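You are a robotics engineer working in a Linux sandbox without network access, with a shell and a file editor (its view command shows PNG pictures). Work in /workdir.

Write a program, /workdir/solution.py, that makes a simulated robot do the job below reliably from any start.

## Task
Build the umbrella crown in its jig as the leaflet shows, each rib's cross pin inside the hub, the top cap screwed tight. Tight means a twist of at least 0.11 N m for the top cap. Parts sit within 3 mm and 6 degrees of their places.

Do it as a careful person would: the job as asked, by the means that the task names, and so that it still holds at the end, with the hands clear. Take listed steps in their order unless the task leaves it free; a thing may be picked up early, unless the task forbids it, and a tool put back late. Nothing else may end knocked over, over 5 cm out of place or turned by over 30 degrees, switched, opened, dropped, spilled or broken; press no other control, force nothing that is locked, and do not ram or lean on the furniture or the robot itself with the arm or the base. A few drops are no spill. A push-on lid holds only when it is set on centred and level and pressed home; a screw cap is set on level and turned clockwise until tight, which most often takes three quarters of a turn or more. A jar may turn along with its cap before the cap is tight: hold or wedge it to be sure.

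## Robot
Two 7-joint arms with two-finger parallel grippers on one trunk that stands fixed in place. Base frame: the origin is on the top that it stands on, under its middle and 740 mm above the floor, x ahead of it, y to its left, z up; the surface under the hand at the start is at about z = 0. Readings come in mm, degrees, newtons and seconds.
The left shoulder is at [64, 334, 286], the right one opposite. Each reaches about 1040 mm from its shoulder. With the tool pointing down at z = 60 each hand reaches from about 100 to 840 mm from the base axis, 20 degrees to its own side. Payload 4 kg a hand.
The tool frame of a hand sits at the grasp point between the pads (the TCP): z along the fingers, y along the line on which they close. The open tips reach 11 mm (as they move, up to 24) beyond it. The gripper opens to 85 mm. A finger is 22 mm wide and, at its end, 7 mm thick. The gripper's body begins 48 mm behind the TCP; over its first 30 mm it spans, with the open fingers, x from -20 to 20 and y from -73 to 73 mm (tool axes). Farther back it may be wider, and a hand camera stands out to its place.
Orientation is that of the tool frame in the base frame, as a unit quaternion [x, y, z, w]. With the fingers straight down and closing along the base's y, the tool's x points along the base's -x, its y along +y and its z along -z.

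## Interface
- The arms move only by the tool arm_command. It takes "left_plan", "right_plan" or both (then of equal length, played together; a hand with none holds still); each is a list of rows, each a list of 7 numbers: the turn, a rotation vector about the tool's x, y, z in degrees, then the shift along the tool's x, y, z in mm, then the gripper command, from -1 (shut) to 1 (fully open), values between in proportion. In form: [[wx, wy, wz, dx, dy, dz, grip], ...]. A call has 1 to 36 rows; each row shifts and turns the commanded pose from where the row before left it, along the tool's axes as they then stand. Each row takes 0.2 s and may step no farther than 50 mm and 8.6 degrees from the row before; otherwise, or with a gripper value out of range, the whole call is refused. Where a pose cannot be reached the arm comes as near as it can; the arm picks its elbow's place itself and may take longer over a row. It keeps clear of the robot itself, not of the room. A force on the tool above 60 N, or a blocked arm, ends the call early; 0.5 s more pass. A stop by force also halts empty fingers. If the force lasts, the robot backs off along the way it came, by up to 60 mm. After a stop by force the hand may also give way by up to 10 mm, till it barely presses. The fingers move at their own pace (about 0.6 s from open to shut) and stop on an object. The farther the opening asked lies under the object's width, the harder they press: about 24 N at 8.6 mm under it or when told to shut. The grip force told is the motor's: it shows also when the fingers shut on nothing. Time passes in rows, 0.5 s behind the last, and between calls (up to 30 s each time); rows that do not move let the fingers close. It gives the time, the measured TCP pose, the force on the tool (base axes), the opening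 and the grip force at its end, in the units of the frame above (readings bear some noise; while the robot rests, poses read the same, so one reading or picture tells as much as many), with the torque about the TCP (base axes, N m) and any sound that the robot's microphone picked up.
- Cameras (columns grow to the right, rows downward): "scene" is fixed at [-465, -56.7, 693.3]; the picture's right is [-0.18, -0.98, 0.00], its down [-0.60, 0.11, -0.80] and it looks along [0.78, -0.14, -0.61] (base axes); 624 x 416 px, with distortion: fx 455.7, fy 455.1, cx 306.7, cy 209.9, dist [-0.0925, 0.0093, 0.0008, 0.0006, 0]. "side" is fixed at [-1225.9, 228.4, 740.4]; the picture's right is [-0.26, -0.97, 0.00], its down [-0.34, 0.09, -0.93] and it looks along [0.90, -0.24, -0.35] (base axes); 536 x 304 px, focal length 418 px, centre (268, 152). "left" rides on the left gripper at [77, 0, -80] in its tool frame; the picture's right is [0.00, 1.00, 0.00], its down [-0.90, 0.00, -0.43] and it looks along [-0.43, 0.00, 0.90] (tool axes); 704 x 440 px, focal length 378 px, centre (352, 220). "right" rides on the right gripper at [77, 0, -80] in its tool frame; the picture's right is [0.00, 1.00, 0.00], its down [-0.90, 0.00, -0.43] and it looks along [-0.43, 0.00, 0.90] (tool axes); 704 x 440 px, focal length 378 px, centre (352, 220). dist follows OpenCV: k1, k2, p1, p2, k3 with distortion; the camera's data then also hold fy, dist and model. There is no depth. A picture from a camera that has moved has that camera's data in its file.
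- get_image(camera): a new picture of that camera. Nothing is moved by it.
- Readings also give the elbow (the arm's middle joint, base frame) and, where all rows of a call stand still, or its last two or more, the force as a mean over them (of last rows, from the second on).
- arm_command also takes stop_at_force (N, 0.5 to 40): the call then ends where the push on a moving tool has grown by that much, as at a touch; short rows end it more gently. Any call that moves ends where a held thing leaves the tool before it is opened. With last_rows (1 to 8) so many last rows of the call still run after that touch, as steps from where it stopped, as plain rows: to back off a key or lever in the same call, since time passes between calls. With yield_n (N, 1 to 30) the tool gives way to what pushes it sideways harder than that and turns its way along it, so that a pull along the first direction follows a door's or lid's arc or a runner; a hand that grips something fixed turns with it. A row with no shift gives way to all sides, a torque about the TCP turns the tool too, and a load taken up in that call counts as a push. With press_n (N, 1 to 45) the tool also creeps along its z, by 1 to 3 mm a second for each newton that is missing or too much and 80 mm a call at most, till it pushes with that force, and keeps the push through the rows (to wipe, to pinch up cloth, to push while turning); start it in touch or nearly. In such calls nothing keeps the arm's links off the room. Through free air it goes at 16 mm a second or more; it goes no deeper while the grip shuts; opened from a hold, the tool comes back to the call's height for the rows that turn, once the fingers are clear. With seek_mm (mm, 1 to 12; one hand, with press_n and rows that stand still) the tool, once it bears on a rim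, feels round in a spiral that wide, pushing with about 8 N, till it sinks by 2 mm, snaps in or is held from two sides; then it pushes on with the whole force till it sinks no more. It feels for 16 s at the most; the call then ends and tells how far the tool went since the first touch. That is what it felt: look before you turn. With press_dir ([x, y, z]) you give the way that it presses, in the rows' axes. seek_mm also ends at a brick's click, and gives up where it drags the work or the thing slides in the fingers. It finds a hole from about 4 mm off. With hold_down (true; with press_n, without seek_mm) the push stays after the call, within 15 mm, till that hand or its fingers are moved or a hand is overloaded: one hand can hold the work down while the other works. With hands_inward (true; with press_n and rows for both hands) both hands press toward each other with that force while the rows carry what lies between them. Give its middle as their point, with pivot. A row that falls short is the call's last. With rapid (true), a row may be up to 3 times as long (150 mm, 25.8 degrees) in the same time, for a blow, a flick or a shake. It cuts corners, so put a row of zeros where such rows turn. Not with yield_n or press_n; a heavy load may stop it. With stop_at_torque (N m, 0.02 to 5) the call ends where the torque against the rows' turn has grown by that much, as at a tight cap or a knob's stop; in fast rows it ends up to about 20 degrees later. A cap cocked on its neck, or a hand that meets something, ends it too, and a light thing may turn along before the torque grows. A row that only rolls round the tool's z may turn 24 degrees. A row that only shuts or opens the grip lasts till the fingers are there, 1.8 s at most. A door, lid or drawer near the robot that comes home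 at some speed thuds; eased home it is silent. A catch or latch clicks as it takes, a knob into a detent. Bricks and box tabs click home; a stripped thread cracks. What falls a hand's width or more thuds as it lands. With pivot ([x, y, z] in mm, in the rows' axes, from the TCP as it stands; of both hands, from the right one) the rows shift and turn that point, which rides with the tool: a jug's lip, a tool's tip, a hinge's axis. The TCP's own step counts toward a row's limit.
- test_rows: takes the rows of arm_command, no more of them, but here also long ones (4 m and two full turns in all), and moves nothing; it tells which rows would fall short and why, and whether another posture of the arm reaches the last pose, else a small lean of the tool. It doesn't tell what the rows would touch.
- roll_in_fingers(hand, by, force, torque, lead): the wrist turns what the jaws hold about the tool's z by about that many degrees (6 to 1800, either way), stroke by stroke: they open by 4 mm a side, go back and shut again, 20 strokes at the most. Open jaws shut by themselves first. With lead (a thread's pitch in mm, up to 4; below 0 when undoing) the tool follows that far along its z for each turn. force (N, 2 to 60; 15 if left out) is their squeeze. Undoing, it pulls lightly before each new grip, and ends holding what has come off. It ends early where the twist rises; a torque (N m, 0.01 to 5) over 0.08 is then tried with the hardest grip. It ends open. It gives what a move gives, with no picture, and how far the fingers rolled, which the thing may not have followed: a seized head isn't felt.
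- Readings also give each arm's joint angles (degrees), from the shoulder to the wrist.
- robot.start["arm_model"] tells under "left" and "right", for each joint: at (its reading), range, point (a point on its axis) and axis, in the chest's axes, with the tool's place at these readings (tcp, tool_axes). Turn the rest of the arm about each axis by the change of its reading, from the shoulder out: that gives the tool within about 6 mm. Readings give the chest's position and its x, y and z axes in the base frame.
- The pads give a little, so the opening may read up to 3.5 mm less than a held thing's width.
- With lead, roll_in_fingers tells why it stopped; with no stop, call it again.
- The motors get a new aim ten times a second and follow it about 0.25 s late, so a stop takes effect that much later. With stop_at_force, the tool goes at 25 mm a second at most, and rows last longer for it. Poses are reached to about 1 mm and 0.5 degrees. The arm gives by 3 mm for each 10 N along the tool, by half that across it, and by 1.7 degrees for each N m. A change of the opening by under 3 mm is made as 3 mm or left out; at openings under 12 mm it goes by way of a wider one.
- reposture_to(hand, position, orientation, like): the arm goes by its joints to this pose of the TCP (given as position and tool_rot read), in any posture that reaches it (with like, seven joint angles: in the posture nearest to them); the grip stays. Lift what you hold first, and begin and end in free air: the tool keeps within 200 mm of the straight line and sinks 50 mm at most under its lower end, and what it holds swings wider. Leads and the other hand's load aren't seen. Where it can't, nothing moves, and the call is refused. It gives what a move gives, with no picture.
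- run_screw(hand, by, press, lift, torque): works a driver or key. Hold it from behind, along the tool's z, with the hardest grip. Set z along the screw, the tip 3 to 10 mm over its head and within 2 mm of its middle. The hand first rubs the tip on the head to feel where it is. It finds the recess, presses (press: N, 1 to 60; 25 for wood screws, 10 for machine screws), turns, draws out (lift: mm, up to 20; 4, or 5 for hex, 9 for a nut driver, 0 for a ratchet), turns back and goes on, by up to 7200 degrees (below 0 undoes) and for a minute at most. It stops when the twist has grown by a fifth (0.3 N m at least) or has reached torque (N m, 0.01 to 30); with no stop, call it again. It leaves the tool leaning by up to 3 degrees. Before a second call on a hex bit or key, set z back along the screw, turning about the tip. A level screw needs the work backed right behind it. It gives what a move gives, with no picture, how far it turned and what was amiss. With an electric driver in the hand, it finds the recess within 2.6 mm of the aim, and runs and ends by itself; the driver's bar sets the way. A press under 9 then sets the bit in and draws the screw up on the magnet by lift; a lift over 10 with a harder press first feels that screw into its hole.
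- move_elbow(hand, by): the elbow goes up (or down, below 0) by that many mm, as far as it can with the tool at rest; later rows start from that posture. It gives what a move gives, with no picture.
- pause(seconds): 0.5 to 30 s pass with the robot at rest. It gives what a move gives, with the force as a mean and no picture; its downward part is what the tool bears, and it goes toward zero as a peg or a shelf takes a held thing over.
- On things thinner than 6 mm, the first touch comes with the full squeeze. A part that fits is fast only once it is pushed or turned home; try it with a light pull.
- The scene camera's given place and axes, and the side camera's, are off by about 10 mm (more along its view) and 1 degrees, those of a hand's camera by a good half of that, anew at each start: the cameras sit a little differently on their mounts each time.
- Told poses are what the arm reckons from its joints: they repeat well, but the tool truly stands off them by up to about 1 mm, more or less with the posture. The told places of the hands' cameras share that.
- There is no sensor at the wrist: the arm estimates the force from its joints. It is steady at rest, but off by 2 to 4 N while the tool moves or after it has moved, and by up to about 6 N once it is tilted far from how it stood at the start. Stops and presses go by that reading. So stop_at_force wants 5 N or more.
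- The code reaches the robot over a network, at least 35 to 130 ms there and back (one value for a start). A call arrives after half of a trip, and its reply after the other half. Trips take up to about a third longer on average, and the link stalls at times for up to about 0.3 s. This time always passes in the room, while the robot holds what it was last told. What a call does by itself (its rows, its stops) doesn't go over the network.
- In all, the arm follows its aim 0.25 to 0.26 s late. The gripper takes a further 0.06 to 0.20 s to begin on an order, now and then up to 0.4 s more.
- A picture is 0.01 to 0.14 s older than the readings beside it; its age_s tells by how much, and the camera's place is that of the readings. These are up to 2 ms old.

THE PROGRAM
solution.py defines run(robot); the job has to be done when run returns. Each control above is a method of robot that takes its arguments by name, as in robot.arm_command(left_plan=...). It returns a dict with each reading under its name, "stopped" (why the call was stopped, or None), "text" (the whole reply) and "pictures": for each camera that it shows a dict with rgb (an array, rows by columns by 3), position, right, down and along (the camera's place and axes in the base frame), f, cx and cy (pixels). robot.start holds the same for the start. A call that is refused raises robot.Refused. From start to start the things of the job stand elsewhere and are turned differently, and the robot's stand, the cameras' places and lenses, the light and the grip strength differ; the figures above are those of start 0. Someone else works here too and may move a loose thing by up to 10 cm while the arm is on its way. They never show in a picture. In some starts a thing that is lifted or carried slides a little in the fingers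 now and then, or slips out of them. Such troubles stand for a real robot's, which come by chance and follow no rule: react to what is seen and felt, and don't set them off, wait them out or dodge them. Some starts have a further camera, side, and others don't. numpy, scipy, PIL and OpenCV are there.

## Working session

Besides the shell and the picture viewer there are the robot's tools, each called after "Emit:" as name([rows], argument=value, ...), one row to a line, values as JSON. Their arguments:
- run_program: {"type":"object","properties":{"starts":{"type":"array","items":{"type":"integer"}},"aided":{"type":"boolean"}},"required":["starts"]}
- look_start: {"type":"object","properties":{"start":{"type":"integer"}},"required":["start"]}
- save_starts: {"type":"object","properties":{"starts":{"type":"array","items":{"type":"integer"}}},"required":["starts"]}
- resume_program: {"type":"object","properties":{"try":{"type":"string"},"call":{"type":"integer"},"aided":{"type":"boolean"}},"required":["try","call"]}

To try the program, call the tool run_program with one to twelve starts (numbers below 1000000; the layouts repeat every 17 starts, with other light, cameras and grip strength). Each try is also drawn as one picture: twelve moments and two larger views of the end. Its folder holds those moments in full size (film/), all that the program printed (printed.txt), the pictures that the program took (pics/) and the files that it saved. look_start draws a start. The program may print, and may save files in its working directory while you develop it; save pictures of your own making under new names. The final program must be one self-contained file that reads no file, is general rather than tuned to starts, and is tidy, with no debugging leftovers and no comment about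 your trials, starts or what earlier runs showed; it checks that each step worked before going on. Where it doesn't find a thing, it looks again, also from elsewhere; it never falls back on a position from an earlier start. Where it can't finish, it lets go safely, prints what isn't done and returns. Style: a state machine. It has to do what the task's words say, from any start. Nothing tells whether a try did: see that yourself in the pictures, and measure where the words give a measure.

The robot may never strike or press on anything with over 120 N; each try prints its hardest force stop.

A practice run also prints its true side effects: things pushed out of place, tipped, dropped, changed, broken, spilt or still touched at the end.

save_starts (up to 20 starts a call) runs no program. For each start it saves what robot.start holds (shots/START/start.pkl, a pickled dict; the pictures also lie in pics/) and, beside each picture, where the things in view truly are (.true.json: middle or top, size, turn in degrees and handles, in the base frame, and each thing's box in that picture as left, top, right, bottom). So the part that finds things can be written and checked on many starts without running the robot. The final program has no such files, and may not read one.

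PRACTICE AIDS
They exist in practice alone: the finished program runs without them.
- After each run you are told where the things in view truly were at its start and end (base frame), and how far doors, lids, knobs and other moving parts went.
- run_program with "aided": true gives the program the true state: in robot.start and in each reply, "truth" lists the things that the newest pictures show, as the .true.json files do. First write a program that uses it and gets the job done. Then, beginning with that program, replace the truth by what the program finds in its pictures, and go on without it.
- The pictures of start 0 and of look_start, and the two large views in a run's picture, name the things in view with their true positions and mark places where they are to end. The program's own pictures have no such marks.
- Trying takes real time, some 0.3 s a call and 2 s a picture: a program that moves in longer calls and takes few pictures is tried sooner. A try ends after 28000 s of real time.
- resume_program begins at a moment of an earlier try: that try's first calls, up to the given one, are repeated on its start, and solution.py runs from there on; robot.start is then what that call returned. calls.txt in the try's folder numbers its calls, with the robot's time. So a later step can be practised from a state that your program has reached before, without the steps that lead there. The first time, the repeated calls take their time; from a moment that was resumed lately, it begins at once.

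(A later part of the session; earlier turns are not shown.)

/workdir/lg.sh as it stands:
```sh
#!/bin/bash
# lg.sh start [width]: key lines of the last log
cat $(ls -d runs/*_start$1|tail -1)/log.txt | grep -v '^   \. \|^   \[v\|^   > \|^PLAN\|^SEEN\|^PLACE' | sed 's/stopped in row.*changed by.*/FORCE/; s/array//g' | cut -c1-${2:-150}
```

```bash
cd /workdir; ./lg.sh 3 220; echo; ./lg.sh 4 200 | grep -v '^GRIP\|^STEP\|^ROLL'
```

```text
CAL left [-4.44  2.49 -7.09 -0.73 -0.23  0.6 ] [229.57 154.68   0.  ] 29.992343441062644 0.9612941576080175
STEP shaft 0
CAL right [ 5.7   7.    1.27 -0.54  0.3  -0.23] [230.12 155.55   0.  ] 30.095500079623932 0.941650595159918
REFIND [([172.6, 291.6, 6.0], 49.1, 0.31)]
NEAR [0.03 0.04 0.  ] 0.19511781281602225 0.7876480117799761
GRIP 8.8 [-0.16 -0.03 -0.2 ]
INHAND (([-0.48,  0.15,  0.  ]), -0.2, 0.85) (([0.09, 0.18, 5.33]), -0.1, 0.81) False
SEAT shaft [-0.49  0.44 -0.3 ] None
CHECK shaft [-0.2   0.03  0.  ] 0.026080424390443113 0.7943889826963147 349
STEP runner 0
REFIND [([177.5, 487.1, 0.0], 0.0, 0.86)]
NEAR [-0.21 -0.23  0.  ] 0 0.6496586780420086
GRIP 25.6 [ 0.26 -0.29 -0.01]
SPOT [ 69.57 214.68   0.  ] [ 67.53 211.19  48.4 ] 24 [ 97.  31.   0. 105.  31.  28. -63.]
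STEP runner 0
REFIND []
NEAR [0.68 0.69 0.  ] 0 0.9289340101522843
NEAR [0.21 0.2  0.  ] 0 0.8091899367919655
GRIP 25.6 [-0.06  0.03 -0.21]
HELD [ 0.01 -0.   45.8 ] [-0.42  0.06 -0.  ] 0.7977858962854408
INHAND (([ 0.04,  0.03, -0.  ]), -0.0, 0.77) (([ 0.85,  0.04, -0.33]), 1.1, 0.82) False
SEAT runner [-0.26 -0.71  5.5 ] None
CHECK runner [ 0.03 -0.47  0.  ] 0.0 0.7264538062655407 184
STEP spring 0
REFIND [([369.7, 201.9, 0.0], 0.0, 0.23)]
NEAR [-0.83 -0.38  0.  ] 0 0.4666666666666667
GRIP 14.4 [ 0.28 -0.2   0.17]
SPOT [249.57 -25.32   0.  ] [253.56 -29.29  33.2 ] 12 [ 47.  22.   0. 120. -19.  39. -76.]
STEP spring 0
REFIND []
NEAR [ 0.53  0.26 -0.  ] 0 0.697986577181208
NEAR [ 0.83 -0.67  0.  ] 0 0.6848955778467575
GRIP 13.6 [-0.03  0.33 -0.27]
HELD [ 0.18 -0.   31.  ] [-0.36  0.36  0.  ] 0.48407012735159294
INHAND (([0.09, 0.1 , 0.  ]), 0.0, 0.41) (([ 1.94,  0.1 , -7.74]), -7.9, 0.64) True
SPOT [249.57 -25.32   0.  ] [245.79 -28.45  22.81] 8 [ 60.  20.   0. 127.   5.  26. -19.]
STEP spring 0
REFIND []
NEAR [-1.18  0.2  -0.  ] 0 0.5915327657063802
NEAR [1.17 0.18 0.  ] 0 0.6556289269129436
GRIP 14.4 [ 0.14  0.23 -0.77]
HELD [-0.26 -0.   30.5 ] [0.15 0.34 0.  ] 0.4753413297998624
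INHAND (([0.13, 0.04, 0.  ]), -0.0, 0.57) (([ 0.36,  0.25, -6.61]), -8.6, 0.7) False
SEAT spring [-0.14  1.59 33.3 ] FORCE
FEEL seek 2 [-0.85  1.37 -1.1 ] None
CHECK spring [-0.3   0.79  0.  ] 0.0 0.6601204183366564 108
STEP hub 0
REFIND [([139.8, 45.6, 0.0], 0.1, 0.32)]
NEAR [-0.05 -0.33  0.  ] -0.21164086845637797 0.6043294526500584
GRIP 35.2 [ 0.47 -0.09  0.19]
SPOT [129.57 -25.32   0.  ] [127.98 -26.91  34.1 ] 12 [ 85.  13.   0. 136.  20.  23. -57.]
STEP hub 0
REFIND []
NEAR [1.18 0.76 0.  ] -0.48122294636939245 0.7372461368069789
NEAR [-0.17 -0.26  0.  ] -0.11455184614878178 0.6874705787673888
GRIP 35.2 [0.12 0.02 0.07]
HELD [ 0.01  0.   32.2 ] [-0.15  0.1   0.  ] 0.5321657951656753
INHAND (([ 0.02, -0.04,  0.  ]), -0.0, 0.54) (([ 0.9 ,  0.07, -1.75]), -0.7, 0.75) True
SPOT [159.57 -25.32   0.  ] [158.63 -24.88  30.44] 0 [ 72.  19.   0. 125.   1.  36. -88.]
STEP hub 0
REFIND []
NEAR [-0.9   0.62 -0.  ] 0.31540331284291767 0.6810614257933123
NEAR [-0.14  0.06  0.  ] -0.059897450947207886 0.6804717641427698
GRIP 35.2 [-0.12  0.04 -0.23]
HELD [ 0.14  0.   31.9 ] [ 0.09  0.08 -0.  ] 0.6259745693399839
INHAND (([ 0.01, -0.  , -0.  ]), -0.0, 0.64) (([ 0.65,  0.1 , -1.4 ]), -0.6, 0.79) False
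SEAT hub [0.07 1.04 0.8 ] None
CHECK hub [-0.37  0.01  0.  ] 0.4959461273280681 0.6368635365753886 454
STEP rib 0
REFIND [([328.1, -120.3, 12.0], -36.1, 0.93), ([346.2, -96.5, 12.0], -37.5, 0.43), ([309.7, -144.3, 12.0], -37.5, 0.4), ([291.4, -168.2, 12.0], -38.5, 0.37), ([383.0, -48.8, 12.0], -36.5, 0.35), ([364.5, -72.7, 12.0], -3
NEAR [ 0.06 -0.09  0.  ] 0.03362778081793749 0.8079883432284524
GRIP 3.5 [-0.43 -0.17  0.26]
HELD [12.23  0.   23.61] [-0.01  0.13  0.  ] 0.8268673533217921
INHAND (([0.06, 0.03, 0.  ]), 0.0, 0.7) (([-0.06,  0.07, -1.53]), -1.9, 0.69) False
SEAT rib [ 0.29  0.33 -0.08] None
CHECK rib [0.08 0.31 0.  ] -0.0422850269652848 0.8220338983050848 236
STEP rib 1
REFIND [([346.4, -96.5, 12.0], -37.6, 0.74), ([364.5, -72.7, 12.0], -38.5, 0.47), ([291.4, -168.1, 12.0], -38.5, 0.38), ([383.0, -48.7, 12.0], -36.5, 0.37), ([308.8, -143.5, 12.0], -37.5, 0.27)]
NEAR [ 0.14 -0.24  0.  ] 0.01031060085512081 0.823791470026117
GRIP 3.5 [-0.22  0.13 -0.14]
HELD [12.28  0.   23.18] [-0.12  0.16  0.  ] 0.8595636330159185
INHAND (([ 0.32, -0.06,  0.  ]), 0.0, 0.84) (([-0.12, -0.02, -1.16]), -1.5, 0.84) False
SEAT rib [ 0.34  1.16 -0.07] None
CHECK rib [0.23 0.57 0.  ] -0.17514852510956302 0.8845576733636509 236
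STEP rib 2
REFIND [([368.6, -75.9, 12.0], -38.5, 0.57), ([383.2, -49.0, 12.0], -36.5, 0.55), ([291.8, -168.4, 12.0], -38.7, 0.38), ([310.1, -144.5, 12.0], -37.6, 0.37)]
NEAR [-3.73  3.09  0.  ] 0.0010037817300485585 0.937984496124031
TROUBLE the rib is not where it was seen
STEP rib 2
REFIND [([383.1, -49.0, 12.0], -36.5, 0.97), ([364.7, -73.0, 12.0], -38.6, 0.33), ([309.8, -144.4, 12.0], -37.7, 0.33)]
NEAR [ 0.33 -0.06  0.  ] -0.059975932607471805 0.9260700389105059
GRIP 3.5 [ 0.11  0.25 -0.44]
HELD [-12.11  -0.    22.88] [-0.09  0.28 -0.  ] 0.8367346938775511
INHAND (([ 0.14, -0.08,  0.  ]), 0.0, 0.82) (([ 1.1 , -0.05,  3.28]), 5.2, 0.86) False
SEAT rib [0.02 0.51 0.03] None
CHECK rib [0.27 0.29 0.  ] 0.02475035357906563 0.8794642857142857 224
STEP rib 3
REFIND [([291.5, -168.0, 12.0], -38.6, 0.78), ([309.7, -144.1, 12.0], -37.5, 0.41), ([364.7, -72.5, 12.0], -38.5, 0.37)]
NEAR [-0.04 -0.17  0.  ] 0.014167535723231595 0.7991698620819767
GRIP 3.5 [ 0.02  0.02 -0.14]
HELD [11.91 -0.   23.25] [-0.12  0.11 -0.  ] 0.8555122086238353
INHAND (([ 0.06, -0.03, -0.  ]), 0.0, 0.73) (([-0.  ,  0.03, -1.13]), -1.0, 0.68) False
SEAT rib [ 0.05  0.01 -0.08] FORCE
CHECK rib [0.2  0.17 0.  ] -0.13330264744507758 0.8970819255052986 236
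STEP rib 4
REFIND [([309.9, -144.3, 12.0], -37.6, 1.21), ([364.7, -72.7, 12.0], -38.4, 0.47)]
NEAR [0.04 0.13 0.  ] 0.05653730702579196 0.9377431906614786
GRIP 3.5 [-0.06 -0.06 -0.04]
HELD [-12.01  -0.    23.3 ] [-0.26  0.23  0.  ] 0.8535462889819656
INHAND (([ 0.03, -0.06,  0.  ]), 0.0, 0.87) (([ 0.72, -0.03,  2.19]), 3.7, 0.8) False
SEAT rib [0.45 0.62 2.5 ] FORCE
CHECK rib [-0.18 -0.58  0.  ] -0.17189577360828423 0.8206815054804454 225
STEP rib 5
REFIND [([364.9, -72.9, 12.0], -38.4, 1.01)]
NEAR [ 0.13 -0.03  0.  ] -0.06720534908782838 0.9455252918287937
GRIP 3.5 [-0.22  0.09 -0.04]
HELD [-12.26  -0.    23.28] [-0.05  0.22  0.  ] 0.87
INHAND (([ 0.02,  0.03, -0.  ]), -0.0, 0.85) (([ 0.26,  0.09, -1.62]), -0.6, 0.86) False
SEAT rib [-0.13  0.86  2.57] FORCE
CHECK rib [ 0.27 -0.32  0.  ] -0.3219658517392574 0.7342096399404263 225
STEP plate 0
REFIND [([266.8, 315.1, 0.0], 0.0, 1.03)]
NEAR [ 0.07 -0.13  0.  ] 0 0.8305668196402306
GRIP 17.3 [0.21 0.26 0.53]
SPOT [ 69.57 214.68   0.  ] [ 71.97 215.32  30.3 ] 12 [ 95.  41.   0.  85.  15.  54. -89.]
STEP plate 0
REFIND []
NEAR [0.38 0.12 0.  ] 0 0.9085035354167491
NEAR [-0.01 -0.45  0.  ] 0 0.8320480086586692
GRIP 17.3 [-0.11 -0.56  0.63]
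SPOT [ 69.57 214.68   0.  ] [ 71.52 215.8   30.4 ] 12 [ 95.  39.   0.  88.  14.  49. -74.]
STEP plate 0
REFIND []
NEAR [ 0.27 -0.73  0.  ] 0 0.8878544631305041
NEAR [-0.1  -0.46  0.  ] 0 0.8417739915453698
GRIP 16.3 [-0.31  0.4   0.73]
SPOT [ 69.57 214.68   0.  ] [ 71.78 215.96  30.5 ] 12 [ 95.  39.   0.  88.  15.  49. -74.]
STEP plate 0
REFIND []
NEAR [-3.48  3.97 -0.  ] 0 0.5265486725663717
NEAR [-0.48 -0.5   0.  ] 0 0.6489795918367347
GRIP 32.3 [  0.79   0.55 261.48]
TROUBLE the fingers missed the plate
STEP plate 0
SEARCH [ 65.61 218.15  -0.  ] [([65.8, 218.0, 9.0], 0, 0.89, 0.92)]
STEP plate 0
REFIND []
NEAR [ 0.51  1.33 -0.  ] 0 1.0
NEAR [ 0.27 -0.71  0.  ] 0 0.6069868995633187
GRIP 33.3 [-22.08 -11.97 118.23]
TROUBLE the fingers missed the plate
STEP plate 0
SEARCH [ 66.61 218.66   0.  ] [([65.8, 218.0, 9.0], 0, 0.87, 0.91)]
STEP plate 0
REFIND []
NEAR [0.73 1.25 0.  ] 0 1.0
NEAR [-1.03 -1.89  0.  ] 0 0.4979757085020243
GRIP 0.0 [ 0.23  0.29 -0.17]
TROUBLE the fingers missed the plate
STEP plate 0
SEARCH [ 65.51 217.36   0.  ] [([65.7, 218.1, 9.0], 0, 0.85, 0.92)]
STEP plate 0
REFIND []
NEAR [1.12 0.82 0.  ] 0 1.0
NEAR [-0.18 -1.11  0.  ] 0 0.543010752688172
GRIP 0.0 [-0.14 -0.42 -0.26]
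TROUBLE the fingers missed the plate
STEP plate 0
SEARCH [ 66.64 217.81   0.  ] [([65.8, 218.0, 9.0], 0, 0.9, 0.92)]
STEP plate 0
REFIND []
NEAR [1.19 1.22 0.  ] 0 1.0
   SWING REFUSED [ 88.  34.  -3.  51.   1.  95. 149.] [-37.3  192.45 310.  ] [120.  35.   0.  67.  35.  89.  70.] it found no way there; nothing moved
NOWAY it found no way there; nothing moved
   SWING REFUSED [70. 28. -1. 64.  0. 88.  0.] [-37.3  192.45 335.  ] [120.  35.   0.  64.  35.  92.  73.] it found no way there; nothing moved
NOWAY it found no way there; nothing moved
TROUBLE it found no way there; nothing moved
STEP plate 0
REFIND []
NEAR [0.47 1.16 0.  ] 0 1.0
   SWING REFUSED [  90.   34.    2.   45.   -1.  101. -134.] [-38.02 192.39 335.  ] [ 120.   35.    0.   64.   35.   92. -107.] it found no way there; nothing moved
NOWAY it found no way there; nothing moved
   SWING REFUSED [69. 29. -2. 69.  1. 82. -1.] [-38.02 192.39 260.  ] [ 120.   37.    0.   73.   35.   82. -114.] it found no way there; nothing moved
NOWAY it found no way there; nothing moved
TROUBLE it found no way there; nothing moved
STEP plate 0
REFIND []
NEAR [0.86 1.2  0.  ] 0 1.0
   SWING REFUSED [  90.   34.    1.   45.   -1.  101. -135.] [-37.63 192.43 335.  ] [ 120.   35.    0.   64.   35.   92. -107.] it found no way there; nothing moved
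NOWAY it found no way there; nothing moved
   SWING REFUSED [69. 29. -2. 69.  1. 82. -1.] [-37.63 192.43 260.  ] [ 120.   37.    0.   73.   35.   82. -114.] it found no way there; nothing moved
NOWAY it found no way there; nothing moved
TROUBLE it found no way there; nothing moved
STEP plate 0
REFIND []
NEAR [0.71 1.   0.  ] 0 1.0
   SWING REFUSED [  90.   35.    2.   45.   -1.  101. -134.] [-37.78 192.23 335.  ] [ 120.   35.    0.   64.   35.   92. -107.] it found no way there; nothing moved
NOWAY it found no way there; nothing moved
   SWING REFUSED [69. 29. -3. 69.  1. 82. -1.] [-37.78 192.23 260.  ] [ 120.   37.    0.   73.   35.   82. -114.] it found no way there; nothing moved
NOWAY it found no way there; nothing moved
TROUBLE it found no way there; nothing moved
STEP plate 0
REFIND []
NEAR [0.58 1.31 0.  ] 0 1.0
   SWING REFUSED [  90.   34.    1.   45.   -0.  100. -134.] [-37.91 192.54 335.  ] [ 120.   35.    0.   64.   35.   92. -107.] it found no way there; nothing moved
NOWAY it found no way there; nothing moved
   SWING REFUSED [69. 29. -3. 69.  1. 82. -1.] [-37.91 192.54 260.  ] [ 120.   37.    0.   73.   35.   82. -114.] it found no way there; nothing moved
NOWAY it found no way there; nothing moved
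TROUBLE it found no way there; nothing moved
STEP plate 0
REFIND []
NEAR [0.64 1.06 0.  ] 0 1.0
   SWING REFUSED [  90.   34.    2.   45.   -1.  101. -134.] [-37.85 192.29 335.  ] [ 120.   35.    0.   64.   35.   92. -107.] it found no way there; nothing moved
NOWAY it found no way there; nothing moved
   SWING REFUSED [69. 29. -3. 69.  2. 82. -1.] [-37.85 192.29 260.  ] [ 120.   37.    0.   73.   35.   82. -114.] it found no way there; nothing moved
NOWAY it found no way there; nothing moved
TROUBLE it found no way there; nothing moved
STEP plate 0
REFIND []
NEAR [0.83 1.23 0.  ] 0 1.0
   SWING REFUSED [  90.   34.    2.   45.   -1.  101. -134.] [-37.66 192.47 335.  ] [ 120.   35.    0.   64.   35.   92. -107.] it found no way there; nothing moved
NOWAY it found no way there; nothing moved
   SWING REFUSED [69. 29. -3. 69.  1. 82. -1.] [-37.66 192.47 260.  ] [ 120.   37.    0.   73.   35.   82. -114.] it found no way there; nothing moved
NOWAY it found no way there; nothing moved
TROUBLE it found no way there; nothing moved

CAL left [ 4.98 -5.55 -7.63 -0.44 -0.01 -0.61] [331.06 105.77   0.  ] 30.035456183936436 0.9470801145678164
REFIND [([281.3, 287.5, 6.0], 34.4, 0.35)]
NEAR [ 0.34 -0.2   0.  ] 0.21957174327533835 0.8379885357121016
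INHAND (([-0.71,  0.4 ,  0.  ]), -0.1, 0.64) (([ 0.71,  0.38, -2.8 ]), 4.9, 0.7) False
SEAT shaft [ 0.13 -0.96 -0.2 ] FORCE
CHECK shaft [0.15 0.38 0.  ] -0.8186466658628326 0.6047022546801651 285
REFIND [([338.8, 517.4, 0.0], 0.0, 0.91)]
NEAR [ 0.45 -0.02  0.  ] 0 0.7410259747806983
HELD [ 0.34  0.   45.7 ] [-0.16  0.43 -0.  ] 0.6895413190491344
INHAND (([0.04, 0.  , 0.  ]), -0.0, 0.67) (([ 0.71,  0.06, -0.14]), 1.3, 0.77) False
SEAT runner [-0.35 -0.42  4.7 ] None
CHECK runner [ 0.18 -0.06  0.  ] 0.0 0.7052068900554738 188
SEARCH [331.06 105.77   0.  ] [([422.2, 108.6, 12.8], 65, 0.32, 0.25), ([280.3, 190.1, 11.7], 0, 0.2, 0.34), ([296.9, 12.7, 19.0], 90, 0.26, 0.23), ([338.5, 189.5, 134.9], 41, 0.18, 0.2)]
SEARCH [171.06 -14.23   0.  ] [([330.4, -119.7, 16.5], 83, 0.27, 0.49), ([34.8, 32.9, 13.7], 21, 0.4, 0.35), ([284.8, 27.6, 10.2], 78, 0.44, 0.11), ([218.2, -171.4, 7.0], 90, 0.21, 0.21)]
NOWAY there is no free way for the hand
SEARCH [211.06 265.77   0.  ] [([358.7, 301.4, 1.9], 2, 0.75, 0.83), ([358.5, 301.3, 2.1], 2, 0.72, 0.83), ([276.3, 202.2, 7.0], 90, 0.2, 0.18)]
SEARCH [358.37 301.13   0.  ] [([357.7, 301.2, 2.4], 1, 0.66, 0.83), ([283.0, 185.2, 19.0], 90, 0.32, 0.16)]
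REFIND []
NEAR [-0.42  0.8   0.01] 0 0.5878054237365723
NEAR [-0.62  1.33  0.  ] 0 0.6894472381310877
HELD [ 0.02 -0.   31.24] [0.55 0.27 0.  ] 0.440679053271154
INHAND (([-0.05,  0.14, -0.  ]), 0.0, 0.34) (([-9.02,  0.35,  9.25]), -2.3, 0.52) False
SEAT spring [ 0.55 -0.6  65.86] FORCE
FEEL seek 2 [-0.11  2.31  2.56] stopped in row 2 (left hand): it sank and bears again, or is held from two sides; the commanded pose is now the measured one
SEAT spring [0.38 1.32 2.56] FORCE
FEEL seek 4 [-3.91  2.2   1.16] None
CHECK spring [-0.2   0.77  0.  ] 0.0 0.4533652288573129 112
CAL right [-2.33 -5.25 -0.02  0.46  0.05  0.73] [330.19 105.4    0.  ] 30.070944974802522 0.9284056767146455
REFIND [([178.1, 180.3, 0.0], 55.0, 0.28)]
NEAR [-0.25 -0.37  0.  ] 0.1034486751969439 0.6746081877611354
HELD [-0.27  0.   31.5 ] [-0.51  0.13 -0.  ] 0.5156052234970814
INHAND (([-0.01,  0.05,  0.  ]), -0.0, 0.58) (([-0.34, -0.01, -0.21]), -1.3, 0.66) False
SEAT hub [-0.21  0.76  1.  ] FORCE
CHECK hub [-0.65 -0.11  0.  ] 0.1542874122515272 0.5707721332070539 456
REFIND [([294.9, -141.3, 12.0], -28.3, 0.43), ([267.6, -194.8, 12.0], -25.8, 0.42), ([308.9, -114.5, 12.0], -26.2, 0.34), ([276.8, -165.8, 12.0], 152.7, 0.34), ([253.8, -221.6, 12.0], -27.4, 0.32), ([
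NEAR [ 4.42 -2.65  0.  ] -179.9355794389942 0.8988559458488236
TROUBLE the rib is not where it was seen
REFIND [([295.3, -141.7, 12.0], -28.3, 0.81), ([309.2, -114.8, 12.0], -26.3, 0.47), ([281.4, -168.3, 12.0], -27.3, 0.43), ([267.8, -195.0, 12.0], -25.9, 0.41), ([240.1, -248.6, 12.0], -28.4, 0.4), ([2
NEAR [-0.59  0.1   0.  ] 0.02972811356676175 0.9065040650406504
HELD [12.36  0.   23.17] [ 0.01  0.12 -0.  ] 0.7589059205713017
INHAND (([0.26, 0.08, 0.  ]), 0.0, 0.66) (([3.09, 0.05, 4.12]), 10.7, 0.67) False
SEAT rib [ 0.49  0.7  -0.27] None
CHECK rib [0.41 0.52 0.  ] -0.1874605743713964 0.8026905829596412 223
REFIND [([309.0, -114.7, 12.0], -26.4, 0.93), ([267.6, -195.0, 12.0], -25.9, 0.46), ([253.8, -221.8, 12.0], -27.4, 0.42), ([281.3, -168.3, 12.0], -27.4, 0.38)]
NEAR [-0.43 -0.29  0.  ] 0.11000328011385818 0.9102176457808526
HELD [12.44  0.   22.95] [-0.05  0.11  0.  ] 0.7249220653059222
INHAND (([0.13, 0.03, 0.  ]), 0.0, 0.65) (([ 1.32, -0.03, -0.35]), 3.5, 0.71) False
SEAT rib [ 0.39  1.05 -0.03] None
CHECK rib [-0.02  1.19  0.  ] 0.12799675793478116 0.8347339843706892 223
REFIND [([267.5, -194.9, 12.0], -25.9, 0.79), ([239.9, -248.7, 12.0], -28.3, 0.37), ([253.6, -221.8, 12.0], -27.3, 0.36), ([281.4, -168.3, 12.0], -27.3, 0.34)]
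NEAR [0.03 0.2  0.  ] 0.08704498571216845 0.8819559013815166
HELD [-5.62 -0.   23.11] [-0.53  0.11  0.  ] 0.7456140350877193
INHAND (([-0.03,  0.03,  0.  ]), 0.0, 0.75) (([ 3.05, -0.01,  7.28]), 12.5, 0.7) False
SEAT rib [ 0.19 -0.34  0.39] FORCE
CHECK rib [ 0.22 -0.41  0.  ] 0.17266553322662048 0.8217391304347826 230
REFIND [([241.1, -248.2, 12.0], -28.4, 0.69), ([282.4, -167.9, 12.0], -27.3, 0.51), ([254.8, -221.4, 12.0], -27.4, 0.31)]
NEAR [-0.02 -0.4   0.  ] 0.043691285332329244 0.8387630511994977
HELD [11.69  0.   23.32] [ 0.21  0.4  -0.  ] 0.8516707988012404
INHAND (([-0.02, -0.03,  0.  ]), 0.0, 0.71) (([-0.81,  0.09, -4.23]), -7.2, 0.66) False
SEAT rib [0.91 0.31 2.61] FORCE
CHECK rib [1.2  0.63 0.  ] -0.08108133837620812 0.8541521258273367 236
REFIND [([285.8, -169.6, 12.0], -27.3, 0.61), ([255.2, -221.4, 12.0], -27.5, 0.39)]
NEAR [-3.51  1.63  0.  ] 0.019878565386477476 0.9491450229334077
HELD [-11.86   0.    23.3 ] [-0.29  0.51 -0.  ] 0.8452040825519643
INHAND (([0.  , 0.09, 0.  ]), 0.0, 0.79) (([1.23, 0.04, 7.25]), 8.2, 0.67) False
SEAT rib [-0.14 -0.65  0.12] FORCE
CHECK rib [-0.26 -0.49  0.  ] -0.3323155871761827 0.7895838848897748 216
REFIND [([253.6, -221.0, 12.0], -27.4, 0.54)]
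NEAR [ 1.21 -1.01  0.  ] -0.0012423175239177908 0.8196267169850473
HELD [12.57 -0.   23.28] [0.07 0.39 0.  ] 0.8476787452081166
INHAND (([-0.07,  0.01,  0.  ]), -0.0, 0.78) (([0.78, 0.03, 0.49]), 3.1, 0.77) False
SEAT rib [-0.41  0.18 -0.09] FORCE
CHECK rib [-0.52  0.61  0.  ] -0.3556477710854402 0.8784629135519461 236
REFIND [([415.0, 264.5, 0.0], 0.0, 0.7)]
NEAR [ 0.22 -0.89  0.  ] 0 0.8980813505195896
HELD [-0.67  0.   28.3 ] [ 0.14  0.38 -0.  ] 0.785677306652069
INHAND (([-0.02,  0.01,  0.  ]), -0.0, 0.75) (([ 0.51,  0.02, -0.92]), -0.8, 0.79) False
SEAT plate [-0.61  0.1   0.2 ] FORCE
CHECK plate [-0.79  0.11  0.  ] 0.0 0.8059679231553708 212
REFIND [([142.7, 504.2, 0.0], 0.0, 1.49)]
NEAR [0.25 0.16 0.  ] 0 0.7
SPOT [301.06 455.77   0.  ] [299.55 453.16  27.  ] 12 [-34.  21.   0. 125.  -7.  45. -20.]
REFIND []
NEAR [-0.36 -0.2  -0.  ] 0 0.937984496124031
NEAR [ 0.39 -0.16  0.  ] 0 0.7900685387988423
HELD [-0.22  0.   25.  ] [ 0.33  0.28 -0.  ] 0.587171427039213
INHAND (([-0.11,  0.05,  0.  ]), 0.0, 0.74) (([ 0.35,  0.09, -0.44]), 2.0, 0.77) False
SEAT washer [ 0.48 -1.05  0.4 ] FORCE
CHECK washer [ 0.13 -0.23  0.  ] 0.0 0.6274626949494961 110
REFIND [([288.7, 395.3, 0.0], 0.0, 0.52)]
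NEAR [ 0.12 -0.09  0.  ] 0 0.607078920553128
SPOT [361.06 365.77   0.  ] [362.29 367.88  30.1 ] 12 [-16.  22.   0. 121. -12.  46. -35.]
REFIND []
NEAR [ 0.34 -0.91  0.  ] 0 0.6792682930827141
NEAR [0.24 0.01 0.  ] 0 0.6625015961627165
HELD [ 0.14  0.   28.1 ] [-0.69  0.33  0.  ] 0.40389166697859763
INHAND (([-0.31,  0.04, -0.  ]), 0.0, 0.46) (([ 2.02,  0.16, -2.22]), -0.1, 0.66) False
SEAT cap [ 0.08 -0.22  4.  ] FORCE
CHECK cap [-0.23 -0.47  0.  ] 0.0 0.44937209059430666 191
```

```bash
cd /workdir && grep -n 'SEEN' runs/023_start*/log.txt | cut -c1-900; awk '/STEP plate/{f=1} f' runs/023_start3/log.txt | head -130 | cut -c1-210
```

```text
runs/023_start3/log.txt:42:SEEN [434.57 254.68   0.  ] 0.0 {'stand': [([173.0, 292.0], 0.58)], 'shaft': [([173.0, 292.0], 0.58)], 'runner': [([178.0, 487.0], 0.08)], 'spring': [([370.0, 202.0], 0.81), ([377.0, 187.0], 0.2)], 'hub': [([139.0, 44.0], 0.44), ([156.0, 52.0], 0.11)], 'rib': [([365.0, -74.0], 0.83), ([388.0, -54.0], 0.44), ([334.0, -131.0], 0.42), ([352.0, -108.0], 0.33), ([371.0, -54.0], 0.26), ([350.0, -63.0], 0.18)], 'plate': [([266.0, 316.0], 0.57), ([282.0, 321.0], 0.05)], 'washer': [([375.0, 416.0], 2.14), ([383.0, 398.0], 0.27)], 'cap': [([368.0, 31.0], 1.19), ([382.0, 38.0], 0.14)]}
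runs/023_start4/log.txt:42:SEEN [481.06  25.77   0.  ] 3.0000000000000004 {'stand': [([282.0, 289.0], 0.9), ([266.0, 291.0], 0.15)], 'shaft': [([282.0, 289.0], 0.9), ([266.0, 291.0], 0.15)], 'runner': [([338.0, 517.0], 0.94)], 'spring': [([343.0, 304.0], 0.51), ([362.0, 301.0], 0.43)], 'hub': [([179.0, 181.0], 0.65)], 'rib': [([310.0, -107.0], 0.37), ([305.0, -144.0], 0.17), ([283.0, -127.0], 0.12), ([291.0, -171.0], 0.11), ([478.0, -89.0], 0.07), ([309.0, -126.0], 0.07)], 'plate': [([418.0, 266.0], 1.72)], 'washer': [([141.0, 505.0], 1.13), ([133.0, 520.0], 0.34)], 'cap': [([340.0, 518.0], 0.6), ([288.0, 395.0], 0.6)]}
STEP plate 0
PLAN right [263.73 316.16  29.77] -15 12 32.8 19 [ 64.  63.   0.  26. -12.  94. 100.]
   > approach call 343
   . r t612.9 aim [295.39 307.67 184.  ] y-15 t12 err [ 0.21 -0.07 -0.4 ] F[ 1.6 -0.9 -0.8] g14.7 q[64 63 -4 25 -8 94 99]  
   . r t614.4 aim [295.39 307.67 184.  ] y-15 t12 err [ 0.31 -0.07 -0.3 ] F[ 1.6 -0.9 -0.7] g32.8 q[64 63 -4 25 -8 94 99]  
   [v081] right [295.7 307.6 183.7]
REFIND [([266.8, 315.1, 0.0], 0.0, 1.03)]
PLAN right [264.22 315.77  29.77] -15 12 32.8 19 [ 64.  63.   0.  26. -12.  94. 100.]
   . r t617.9 aim [268.89 314.52  52.49] y-15 t12 err [-0.09 -0.12 -0.19] F[ 1.1 -1.6 -0.2] g32.8 q[ 66  67  -3  42 -10  74 101]  
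   [v082] right [268.8 314.4  52.3]
NEAR [ 0.07 -0.13  0.  ] 0 0.8305668196402306
   > grasp call 348
   . r t619.1 aim [265.94 315.2   37.82] y-15 t12 err [0.16 0.1  0.58] F[ 0.9 -1.4  0. ] g32.8 q[ 66  68  -3  42 -10  72 101]  
   . r t620.3 aim [264.29 315.64  29.77] y-15 t12 err [ 0.11  0.16 -0.27] F[ 0.6 -1.3  0.7] g32.8 q[ 66  68  -3  43 -10  71 101]  
   . r t621.7 aim [264.29 315.64  29.77] y-15 t12 err [0.21 0.26 0.53] F[ 0.5 -0.8  2.1] g17.3 q[ 66  68  -3  43 -10  71 101]  
GRIP 17.3 [0.21 0.26 0.53]
   . r t624.0 aim [295.95 307.16 184.  ] y-15 t12 err [ 0.05 -0.16  0.5 ] F[ 0.3 -1.1 -0.2] g17.3 q[64 63 -4 25 -8 94 99]  
   > route call 352
SPOT [ 69.57 214.68   0.  ] [ 71.97 215.32  30.3 ] 12 [ 95.  41.   0.  85.  15.  54. -89.]
   > set_down call 352
   . r t625.9 aim [270.03 253.17 335.  ] y-15 t12 err [-0.23 -0.47 -0.7 ] F[ 0.  -1.8 -0.7] g17.3 q[ 64  51  -3  23 -10 108  96]  
   . r t635.7 aim [ 71.97 215.32 335.  ] y-165 t12 err [ 0.13 -0.12 -0.2 ] F[ 1.8 -0.8 -1.1] g17.3 q[ 96  31   0  61  12  86 -81]  
   . r t636.9 aim [ 71.97 215.32 120.3 ] y-165 t12 err [  0.33   0.38 149.4 ] F[ 1.8 -1.3 -0.6] g17.3 q[ 95  32   0  70  12  75 -83]  
   . r t637.7 aim [ 71.97 215.32  42.3 ] y-165 t12 err [  0.33   0.28 227.6 ] F[ 1.7 -1.2 -0.7] g17.3 q[ 95  32   0  70  12  76 -83]  
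   . r t638.7 aim [ 71.97 215.32  22.3 ] y-165 t12 err [  0.23   0.38 246.5 ] F[ 1.9 -1.2 -0.2] g17.3 q[ 95  32   0  71  12  75 -83]  
   . r t640.0 aim [ 71.97 215.32  22.3 ] y-165 t12 err [  0.33   0.38 246.5 ] F[ 1.8 -1.2  0.1] g33.3 q[ 95  32   0  71  12  75 -83]  heard: thud
   . r t642.0 aim [ 71.97 215.32 120.3 ] y-165 t12 err [  0.23  -0.42 247.2 ] F[ 1.3 -0.8 -0.7] g33.3 q[ 95  31   0  55  12  92 -80]  
   > choose call 359
STEP plate 0
PLAN right [ 71.84 215.99  29.77] -150 12 32.8 16 [ 98.  33.   0.  86.  13.  57. -75.]
   > approach call 359
   . r t644.4 aim [ 71.97 215.32 335.  ] y-165 t12 err [ -0.27  -1.12 140.3 ] F[ 1.  -1.3 -0.6] g33.3 q[ 99  38  16  22   2 118 -71]  
   . r t647.2 aim [ 43.45 199.6  335.  ] y-150 t12 err [ 0.05 -0.6   0.3 ] F[ 1.7 -1.8 -0.7] g33.3 q[ 98  27   0  68  11  82 -69]  
   . r t649.3 aim [ 43.45 199.6  184.  ] y-150 t12 err [-0.15  0.4   0.4 ] F[ 1.  -2.7 -0.5] g33.3 q[ 98  33   0  86  13  57 -75]  
   [v083] right [ 43.3 200.  184.4]
REFIND []
NEAR [0.38 0.12 0.  ] 0 0.9085035354167491
PLAN right [ 72.21 216.11  29.77] -150 12 32.8 16 [ 98.  33.   0.  86.  13.  57. -75.]
   . r t652.4 aim [ 68.03 213.7   52.49] y-150 t12 err [ 0.07 -0.5  -0.29] F[ 1.8 -0.3 -0.7] g33.3 q[ 96  45   2  92  15  40 -76]  
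   [v084] right [ 68.1 213.2  52.2]
NEAR [-0.01 -0.45  0.  ] 0 0.8320480086586692
   > grasp call 365
   . r t653.4 aim [ 70.73 214.8   37.82] y-150 t12 err [ 0.57 -0.3   0.08] F[ 1.4 -0.4 -0.4] g33.3 q[ 96  46   2  92  15  38 -76]  
   . r t654.6 aim [ 72.21 215.66  29.77] y-150 t12 err [-0.11 -0.56  0.53] F[ 1.1 -1.1 -1.1] g33.3 q[ 96  47   2  92  15  37 -76]  
   . r t656.0 aim [ 72.21 215.66  29.77] y-150 t12 err [-0.11 -0.56  0.63] F[ 1.2 -1.  -0.7] g17.3 q[ 96  47   2  92  15  37 -76]  
GRIP 17.3 [-0.11 -0.56  0.63]
   . r t658.0 aim [ 43.82 199.27 184.  ] y-150 t12 err [-0.12 -0.47  0.7 ] F[ 1.8 -1.5 -0.1] g17.3 q[ 98  33   0  86  13  57 -75]  
   > route call 369
SPOT [ 69.57 214.68   0.  ] [ 71.52 215.8   30.4 ] 12 [ 95.  39.   0.  88.  14.  49. -74.]
   > set_down call 369
   . r t659.5 aim [ 43.82 199.27 310.  ] y-150 t12 err [ 0.28 -0.27  0.5 ] F[ 1.6 -1.3 -0.1] g17.3 q[ 98  27   0  71  12  77 -70]  
   . r t660.5 aim [ 71.52 215.8  310.  ] y-150 t12 err [ 0.08 -0.1   0.  ] F[ 1.2 -0.7 -1.1] g17.3 q[ 95  29   0  68  11  78 -67]  
   . r t661.5 aim [ 71.52 215.8  120.4 ] y-150 t12 err [ -0.12  -0.4  135.4 ] F[ 0.9 -0.9 -1. ] g17.3 q[ 95  31   0  76  12  69 -69]  
   . r t662.4 aim [ 71.52 215.8   42.4 ] y-150 t12 err [ -0.22  -0.4  213.6 ] F[ 0.9 -0.9 -1.1] g17.3 q[ 95  31   0  76  12  69 -69]  
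   . r t663.2 aim [ 71.52 215.8   22.4 ] y-150 t12 err [ -0.22  -0.5  233.6 ] F[ 0.9 -0.9 -1.1] g17.3 q[ 95  31   0  76  12  69 -69]  
   . r t664.4 aim [ 71.52 215.8   22.4 ] y-150 t12 err [ -0.22  -0.5  233.6 ] F[ 0.9 -0.9 -0.7] g33.3 q[ 95  31   0  76  12  69 -69]  heard: thud
   . r t666.4 aim [ 71.52 215.8  120.4 ] y-150 t12 err [ -0.32  -0.5  233.  ] F[ 0.9 -1.4 -0.9] g33.3 q[ 94  29  -1  61  11  85 -66]  
   > choose call 376
STEP plate 0
PLAN right [ 71.84 215.99  29.77] -150 12 32.8 16 [ 98.  33.   0.  86.  13.  57. -75.]
   > approach call 376
   . r t669.5 aim [ 71.52 215.8  310.  ] y-150 t12 err [  0.48  -0.9  184.4 ] F[ 1.6 -1.3 -0.1] g33.3 q[ 98  36  15  20   1 117 -56]  
   . r t672.6 aim [ 43.45 199.6  310.  ] y-150 t12 err [-0.35 -0.1  -0.2 ] F[ 0.6 -2.3 -0.4] g33.3 q[ 98  27  -1  72  12  77 -71]  
   . r t674.5 aim [ 43.45 199.6  184.  ] y-150 t12 err [ 0.35 -0.1   0.  ] F[ 0.5 -1.5  0. ] g33.3 q[ 98  33   0  86  14  57 -75]  
   [v085] right [ 43.8 199.5 184. ]
REFIND []
NEAR [ 0.27 -0.73  0.  ] 0 0.8878544631305041
PLAN right [ 72.1  215.26  29.77] -150 12 32.8 16 [ 98.  33.   0.  86.  13.  57. -75.]
   . r t677.5 aim [ 67.92 212.85  52.49] y-150 t12 err [ 0.18 -0.45  0.11] F[ 1.  -2.8 -0.2] g33.3 q[ 96  45   2  92  16  39 -77]  
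   [v086] right [ 68.1 212.4  52.6]
NEAR [-0.1  -0.46  0.  ] 0 0.8417739915453698
   > grasp call 382
   . r t678.5 aim [ 70.52 213.95  37.82] y-150 t12 err [-0.02  0.25  0.48] F[ 1.3 -0.9  0.1] g33.3 q[ 96  46   2  92  16  38 -77]  
   . r t679.8 aim [ 72.01 214.8   29.77] y-150 t12 err [-0.31  0.2   0.23] F[ 1.2 -1.5  1. ] g33.3 q[ 96  47   2  92  16  37 -77]  
   . r t681.2 aim [ 72.01 214.8   29.77] y-150 t12 err [-0.31  0.4   0.73] F[ 1.5 -0.9  1.8] g16.3 q[ 96  47   2  92  16  37 -77]  
GRIP 16.3 [-0.31  0.4   0.73]
   . r t683.2 aim [ 43.62 198.41 184.  ] y-150 t12 err [ 0.58 -0.11  0.4 ] F[-0.2 -1.2 -0.7] g16.3 q[ 98  33   0  86  14  57 -75]  
   > route call 386
SPOT [ 69.57 214.68   0.  ] [ 71.78 215.96  30.5 ] 12 [ 95.  39.   0.  88.  15.  49. -74.]
   > set_down call 386
   . r t684.7 aim [ 43.62 198.41 310.  ] y-150 t12 err [ 0.08 -0.51  0.3 ] F[ 1.4 -2.1 -0.9] g16.3 q[ 97  27  -1  72  12  77 -71]  
   . r t685.7 aim [ 71.78 215.96 310.  ] y-150 t12 err [-0.18 -0.06  0.1 ] F[ 1.8 -1.8 -0.2] g16.3 q[ 94  29  -1  68  12  78 -67]  
   . r t686.7 aim [ 71.78 215.96 120.5 ] y-150 t12 err [ -0.18   0.54 135.6 ] F[ 0.2  0.1 -0.6] g16.3 q[ 94  31  -1  76  12  69 -69]  
   . r t687.5 aim [ 71.78 215.96  42.5 ] y-150 t12 err [ -0.08   0.44 213.7 ] F[ 0.2  0.  -0.6] g16.3 q[ 94  31  -1  76  12  69 -69]  
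   . r t688.6 aim [ 71.78 215.96  22.5 ] y-150 t12 err [ -0.08   0.44 233.7 ] F[ 0.2  0.  -0.7] g16.3 q[ 94  31  -1  76  12  69 -69]  
   . r t689.8 aim [ 71.78 215.96  22.5 ] y-150 t12 err [  0.02   0.34 232.5 ] F[ 0.5  0.  -0.3] g32.3 q[ 94  31  -1  76  12  69 -69]  heard: thud
   . r t691.9 aim [ 71.78 215.96 120.5 ] y-150 t12 err [ -0.18  -0.36 232.9 ] F[ 0.9 -0.8 -1.6] g32.3 q[ 94  29  -1  61  12  85 -66]  
   > choose call 393
STEP plate 0
PLAN right [ 71.84 215.99  29.77] -150 12 32.8 16 [ 98.  33.   0.  86.  13.  57. -75.]
   > approach call 393
   . r t694.9 aim [ 71.78 215.96 310.  ] y-150 t12 err [  0.32  -0.66 184.7 ] F[ 0.9 -0.4 -0.2] g32.3 q[ 98  37  16  20   0 117 -55]  
   . r t698.0 aim [ 43.45 199.6  310.  ] y-150 t12 err [-0.25  0.3   0.  ] F[ 1.8 -2.1 -0.2] g32.3 q[ 98  27   1  71  11  77 -70]  
   . r t699.9 aim [ 43.45 199.6  184.  ] y-150 t12 err [-0.15  0.1   0.1 ] F[ 0.1 -0.5  0.7] g32.3 q[ 98  33   1  86  13  57 -74]  
   [v087] right [ 43.3 199.7 184.1]
REFIND []
NEAR [-3.48  3.97 -0.  ] 0 0.5265486725663717
PLAN right [ 66.09 218.65  28.02] -150 0 32.8 7 [ 89.  38.   0.  75.  -0.  67. -59.]
   . r t702.3 aim [ 43.45 199.6  335.  ] y-150 t12 err [-0.05 -0.6   0.  ] F[ 1.1 -0.7  0.3] g32.3 q[ 98  27   0  68  11  81 -70]  
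   . r t703.7 aim [ 66.09 218.65 335.  ] y-150 t0 err [-0.29  0.25 -0.4 ] F[ 1.  -1.2 -0.7] g32.3 q[ 88  34  -3  54   1  92 -60]  
   . r t704.8 aim [ 66.09 218.65 184.  ] y-150 t0 err [  0.31   0.15 105.5 ] F[ 0.6 -1.   0.5] g32.3 q[ 89  34  -1  62   0  84 -60]  
   . r t705.8 aim [ 66.09 218.65  53.  ] y-150 t0 err [  0.31   0.05 236.6 ] F[ 0.6 -0.9  0.5] g32.3 q[ 89  34  -1  62   0  83 -60]  
   [v088] right [ 66.4 218.7 289.6]
NEAR [-0.48 -0.5   0.  ] 0 0.6489795918367347
   > grasp call 402
   . r t706.8 aim [ 65.61 218.15  38.  ] y-150 t0 err [  0.79   0.55 251.4 ] F[ 0.6 -0.9  0.5] g32.3 q[ 89  34  -1  62   0  83 -60]  
   . r t707.8 aim [ 65.61 218.15  28.02] y-150 t0 err [  0.79   0.55 261.48] F[ 0.7 -0.9  0.5] g32.3 q[ 89  34  -1  62   0  83 -60]  
GRIP 32.3 [  0.79   0.55 261.48]
   . r t708.8 aim [ 65.61 218.15  28.02] y-150 t0 err [  0.79   0.55 261.48] F[ 0.6 -1.   0.5] g32.3 q[ 89  34  -1  62   0  83 -60]  
   . r t711.6 aim [ 65.61 218.15 184.  ] y-150 t0 err [  0.69   0.15 260.6 ] F[ 0.6 -1.3  0.2] g32.3 q[ 89  40   0  23   0 117 -59]  
TROUBLE the fingers missed the plate
   > recover call 406
   . r t712.8 aim [ 65.61 218.15 184.  ] y-150 t0 err [  0.79   0.05 260.8 ] F[ 0.7 -1.4  0.3] g32.3 q[ 89  40   0  23   0 117 -59]  
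   > choose call 407
STEP plate 0
   > search call 407
   . r t714.2 aim [ 65.61 218.15 310.  ] y-150 t0 err [  2.39  -1.35 146.6 ] F[ 1.1 -1.5  0.1] g32.3 q[ 91  39   8  23  -6 117 -57]  
   . r t717.5 aim [ 323.59 -149.86  790.8 ] y146 t47 err [ 0.11 -0.14  0.  ] F[ 0.2 -1.7 -1. ] g32.3 q[ 38  -2   4  21   0 114 -60]  
   . r t718.6 aim [ 323.59 -149.86  790.8 ] y146 t47 err [0.31 0.26 0.  ] F[ 0.1 -1.6 -0.9] g32.3 q[ 38  -2   4  21   0 114 -60]  
   . l t729.9 aim [ 92.16 177.81 210.  ] y-132 t0 err [-0.16  0.19 -0.4 ] F[-0.2 -0.1  1. ] g85.1 q[  72  -15   -4  138   -1   56 -123]  
   . l t730.9 aim [ 92.16 177.81 210.  ] y-132 t0 err [-0.16 -0.01 -0.2 ] F[-0.2 -0.1  1.1] g85.1 q[  72  -15   -4  138   -1   56 -123]  
   [v089] left [ 92.  177.8 209.8]
   . l t737.3 aim [136.58 202.13 210.  ] y138 t0 err [-0.38 -0.33 -0.3 ] F[0.1 0.4 1.5] g85.1 q[ 61 -16   2 139   0  57 -17]  
   . l t738.3 aim [136.58 202.13 210.  ] y138 t0 err [-0.38 -0.33 -0.4 ] F[0.  0.4 1.5] g85.1 q[ 61 -16   2 139   0  57 -17]  
   [v090] left [136.2 201.8 209.6]
   . l t744.6 aim [178.95 204.34 210.  ] y48 t0 err [-0.35 -0.04 -0.1 ] F[ 0.3  0.5 -0.8] g85.1 q[ 46 -12   0 136   0  56  86]  
   . l t745.7 aim [178.95 204.34 210.  ] y48 t0 err [-0.35  0.06 -0.1 ] F[ 0.3  0.5 -0.8] g85.1 q[ 46 -12   0 136   0  56  86]  
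   [v091] left [178.6 204.4 209.9]
   . l t749.6 aim [ 87.9  198.07 310.  ] y-42 t0 err [-0.5   0.13 -0.4 ] F[0.1 0.  0.2] g85.1 q[ 77 -25  -1 124   0  81 145]  
   . l t750.6 aim [ 87.9  198.07 310.  ] y-42 t0 err [-0.4   0.23 -0.3 ] F[0.  0.  0.2] g85.1 q[ 77 -25  -1 124   0  81 145]  
```

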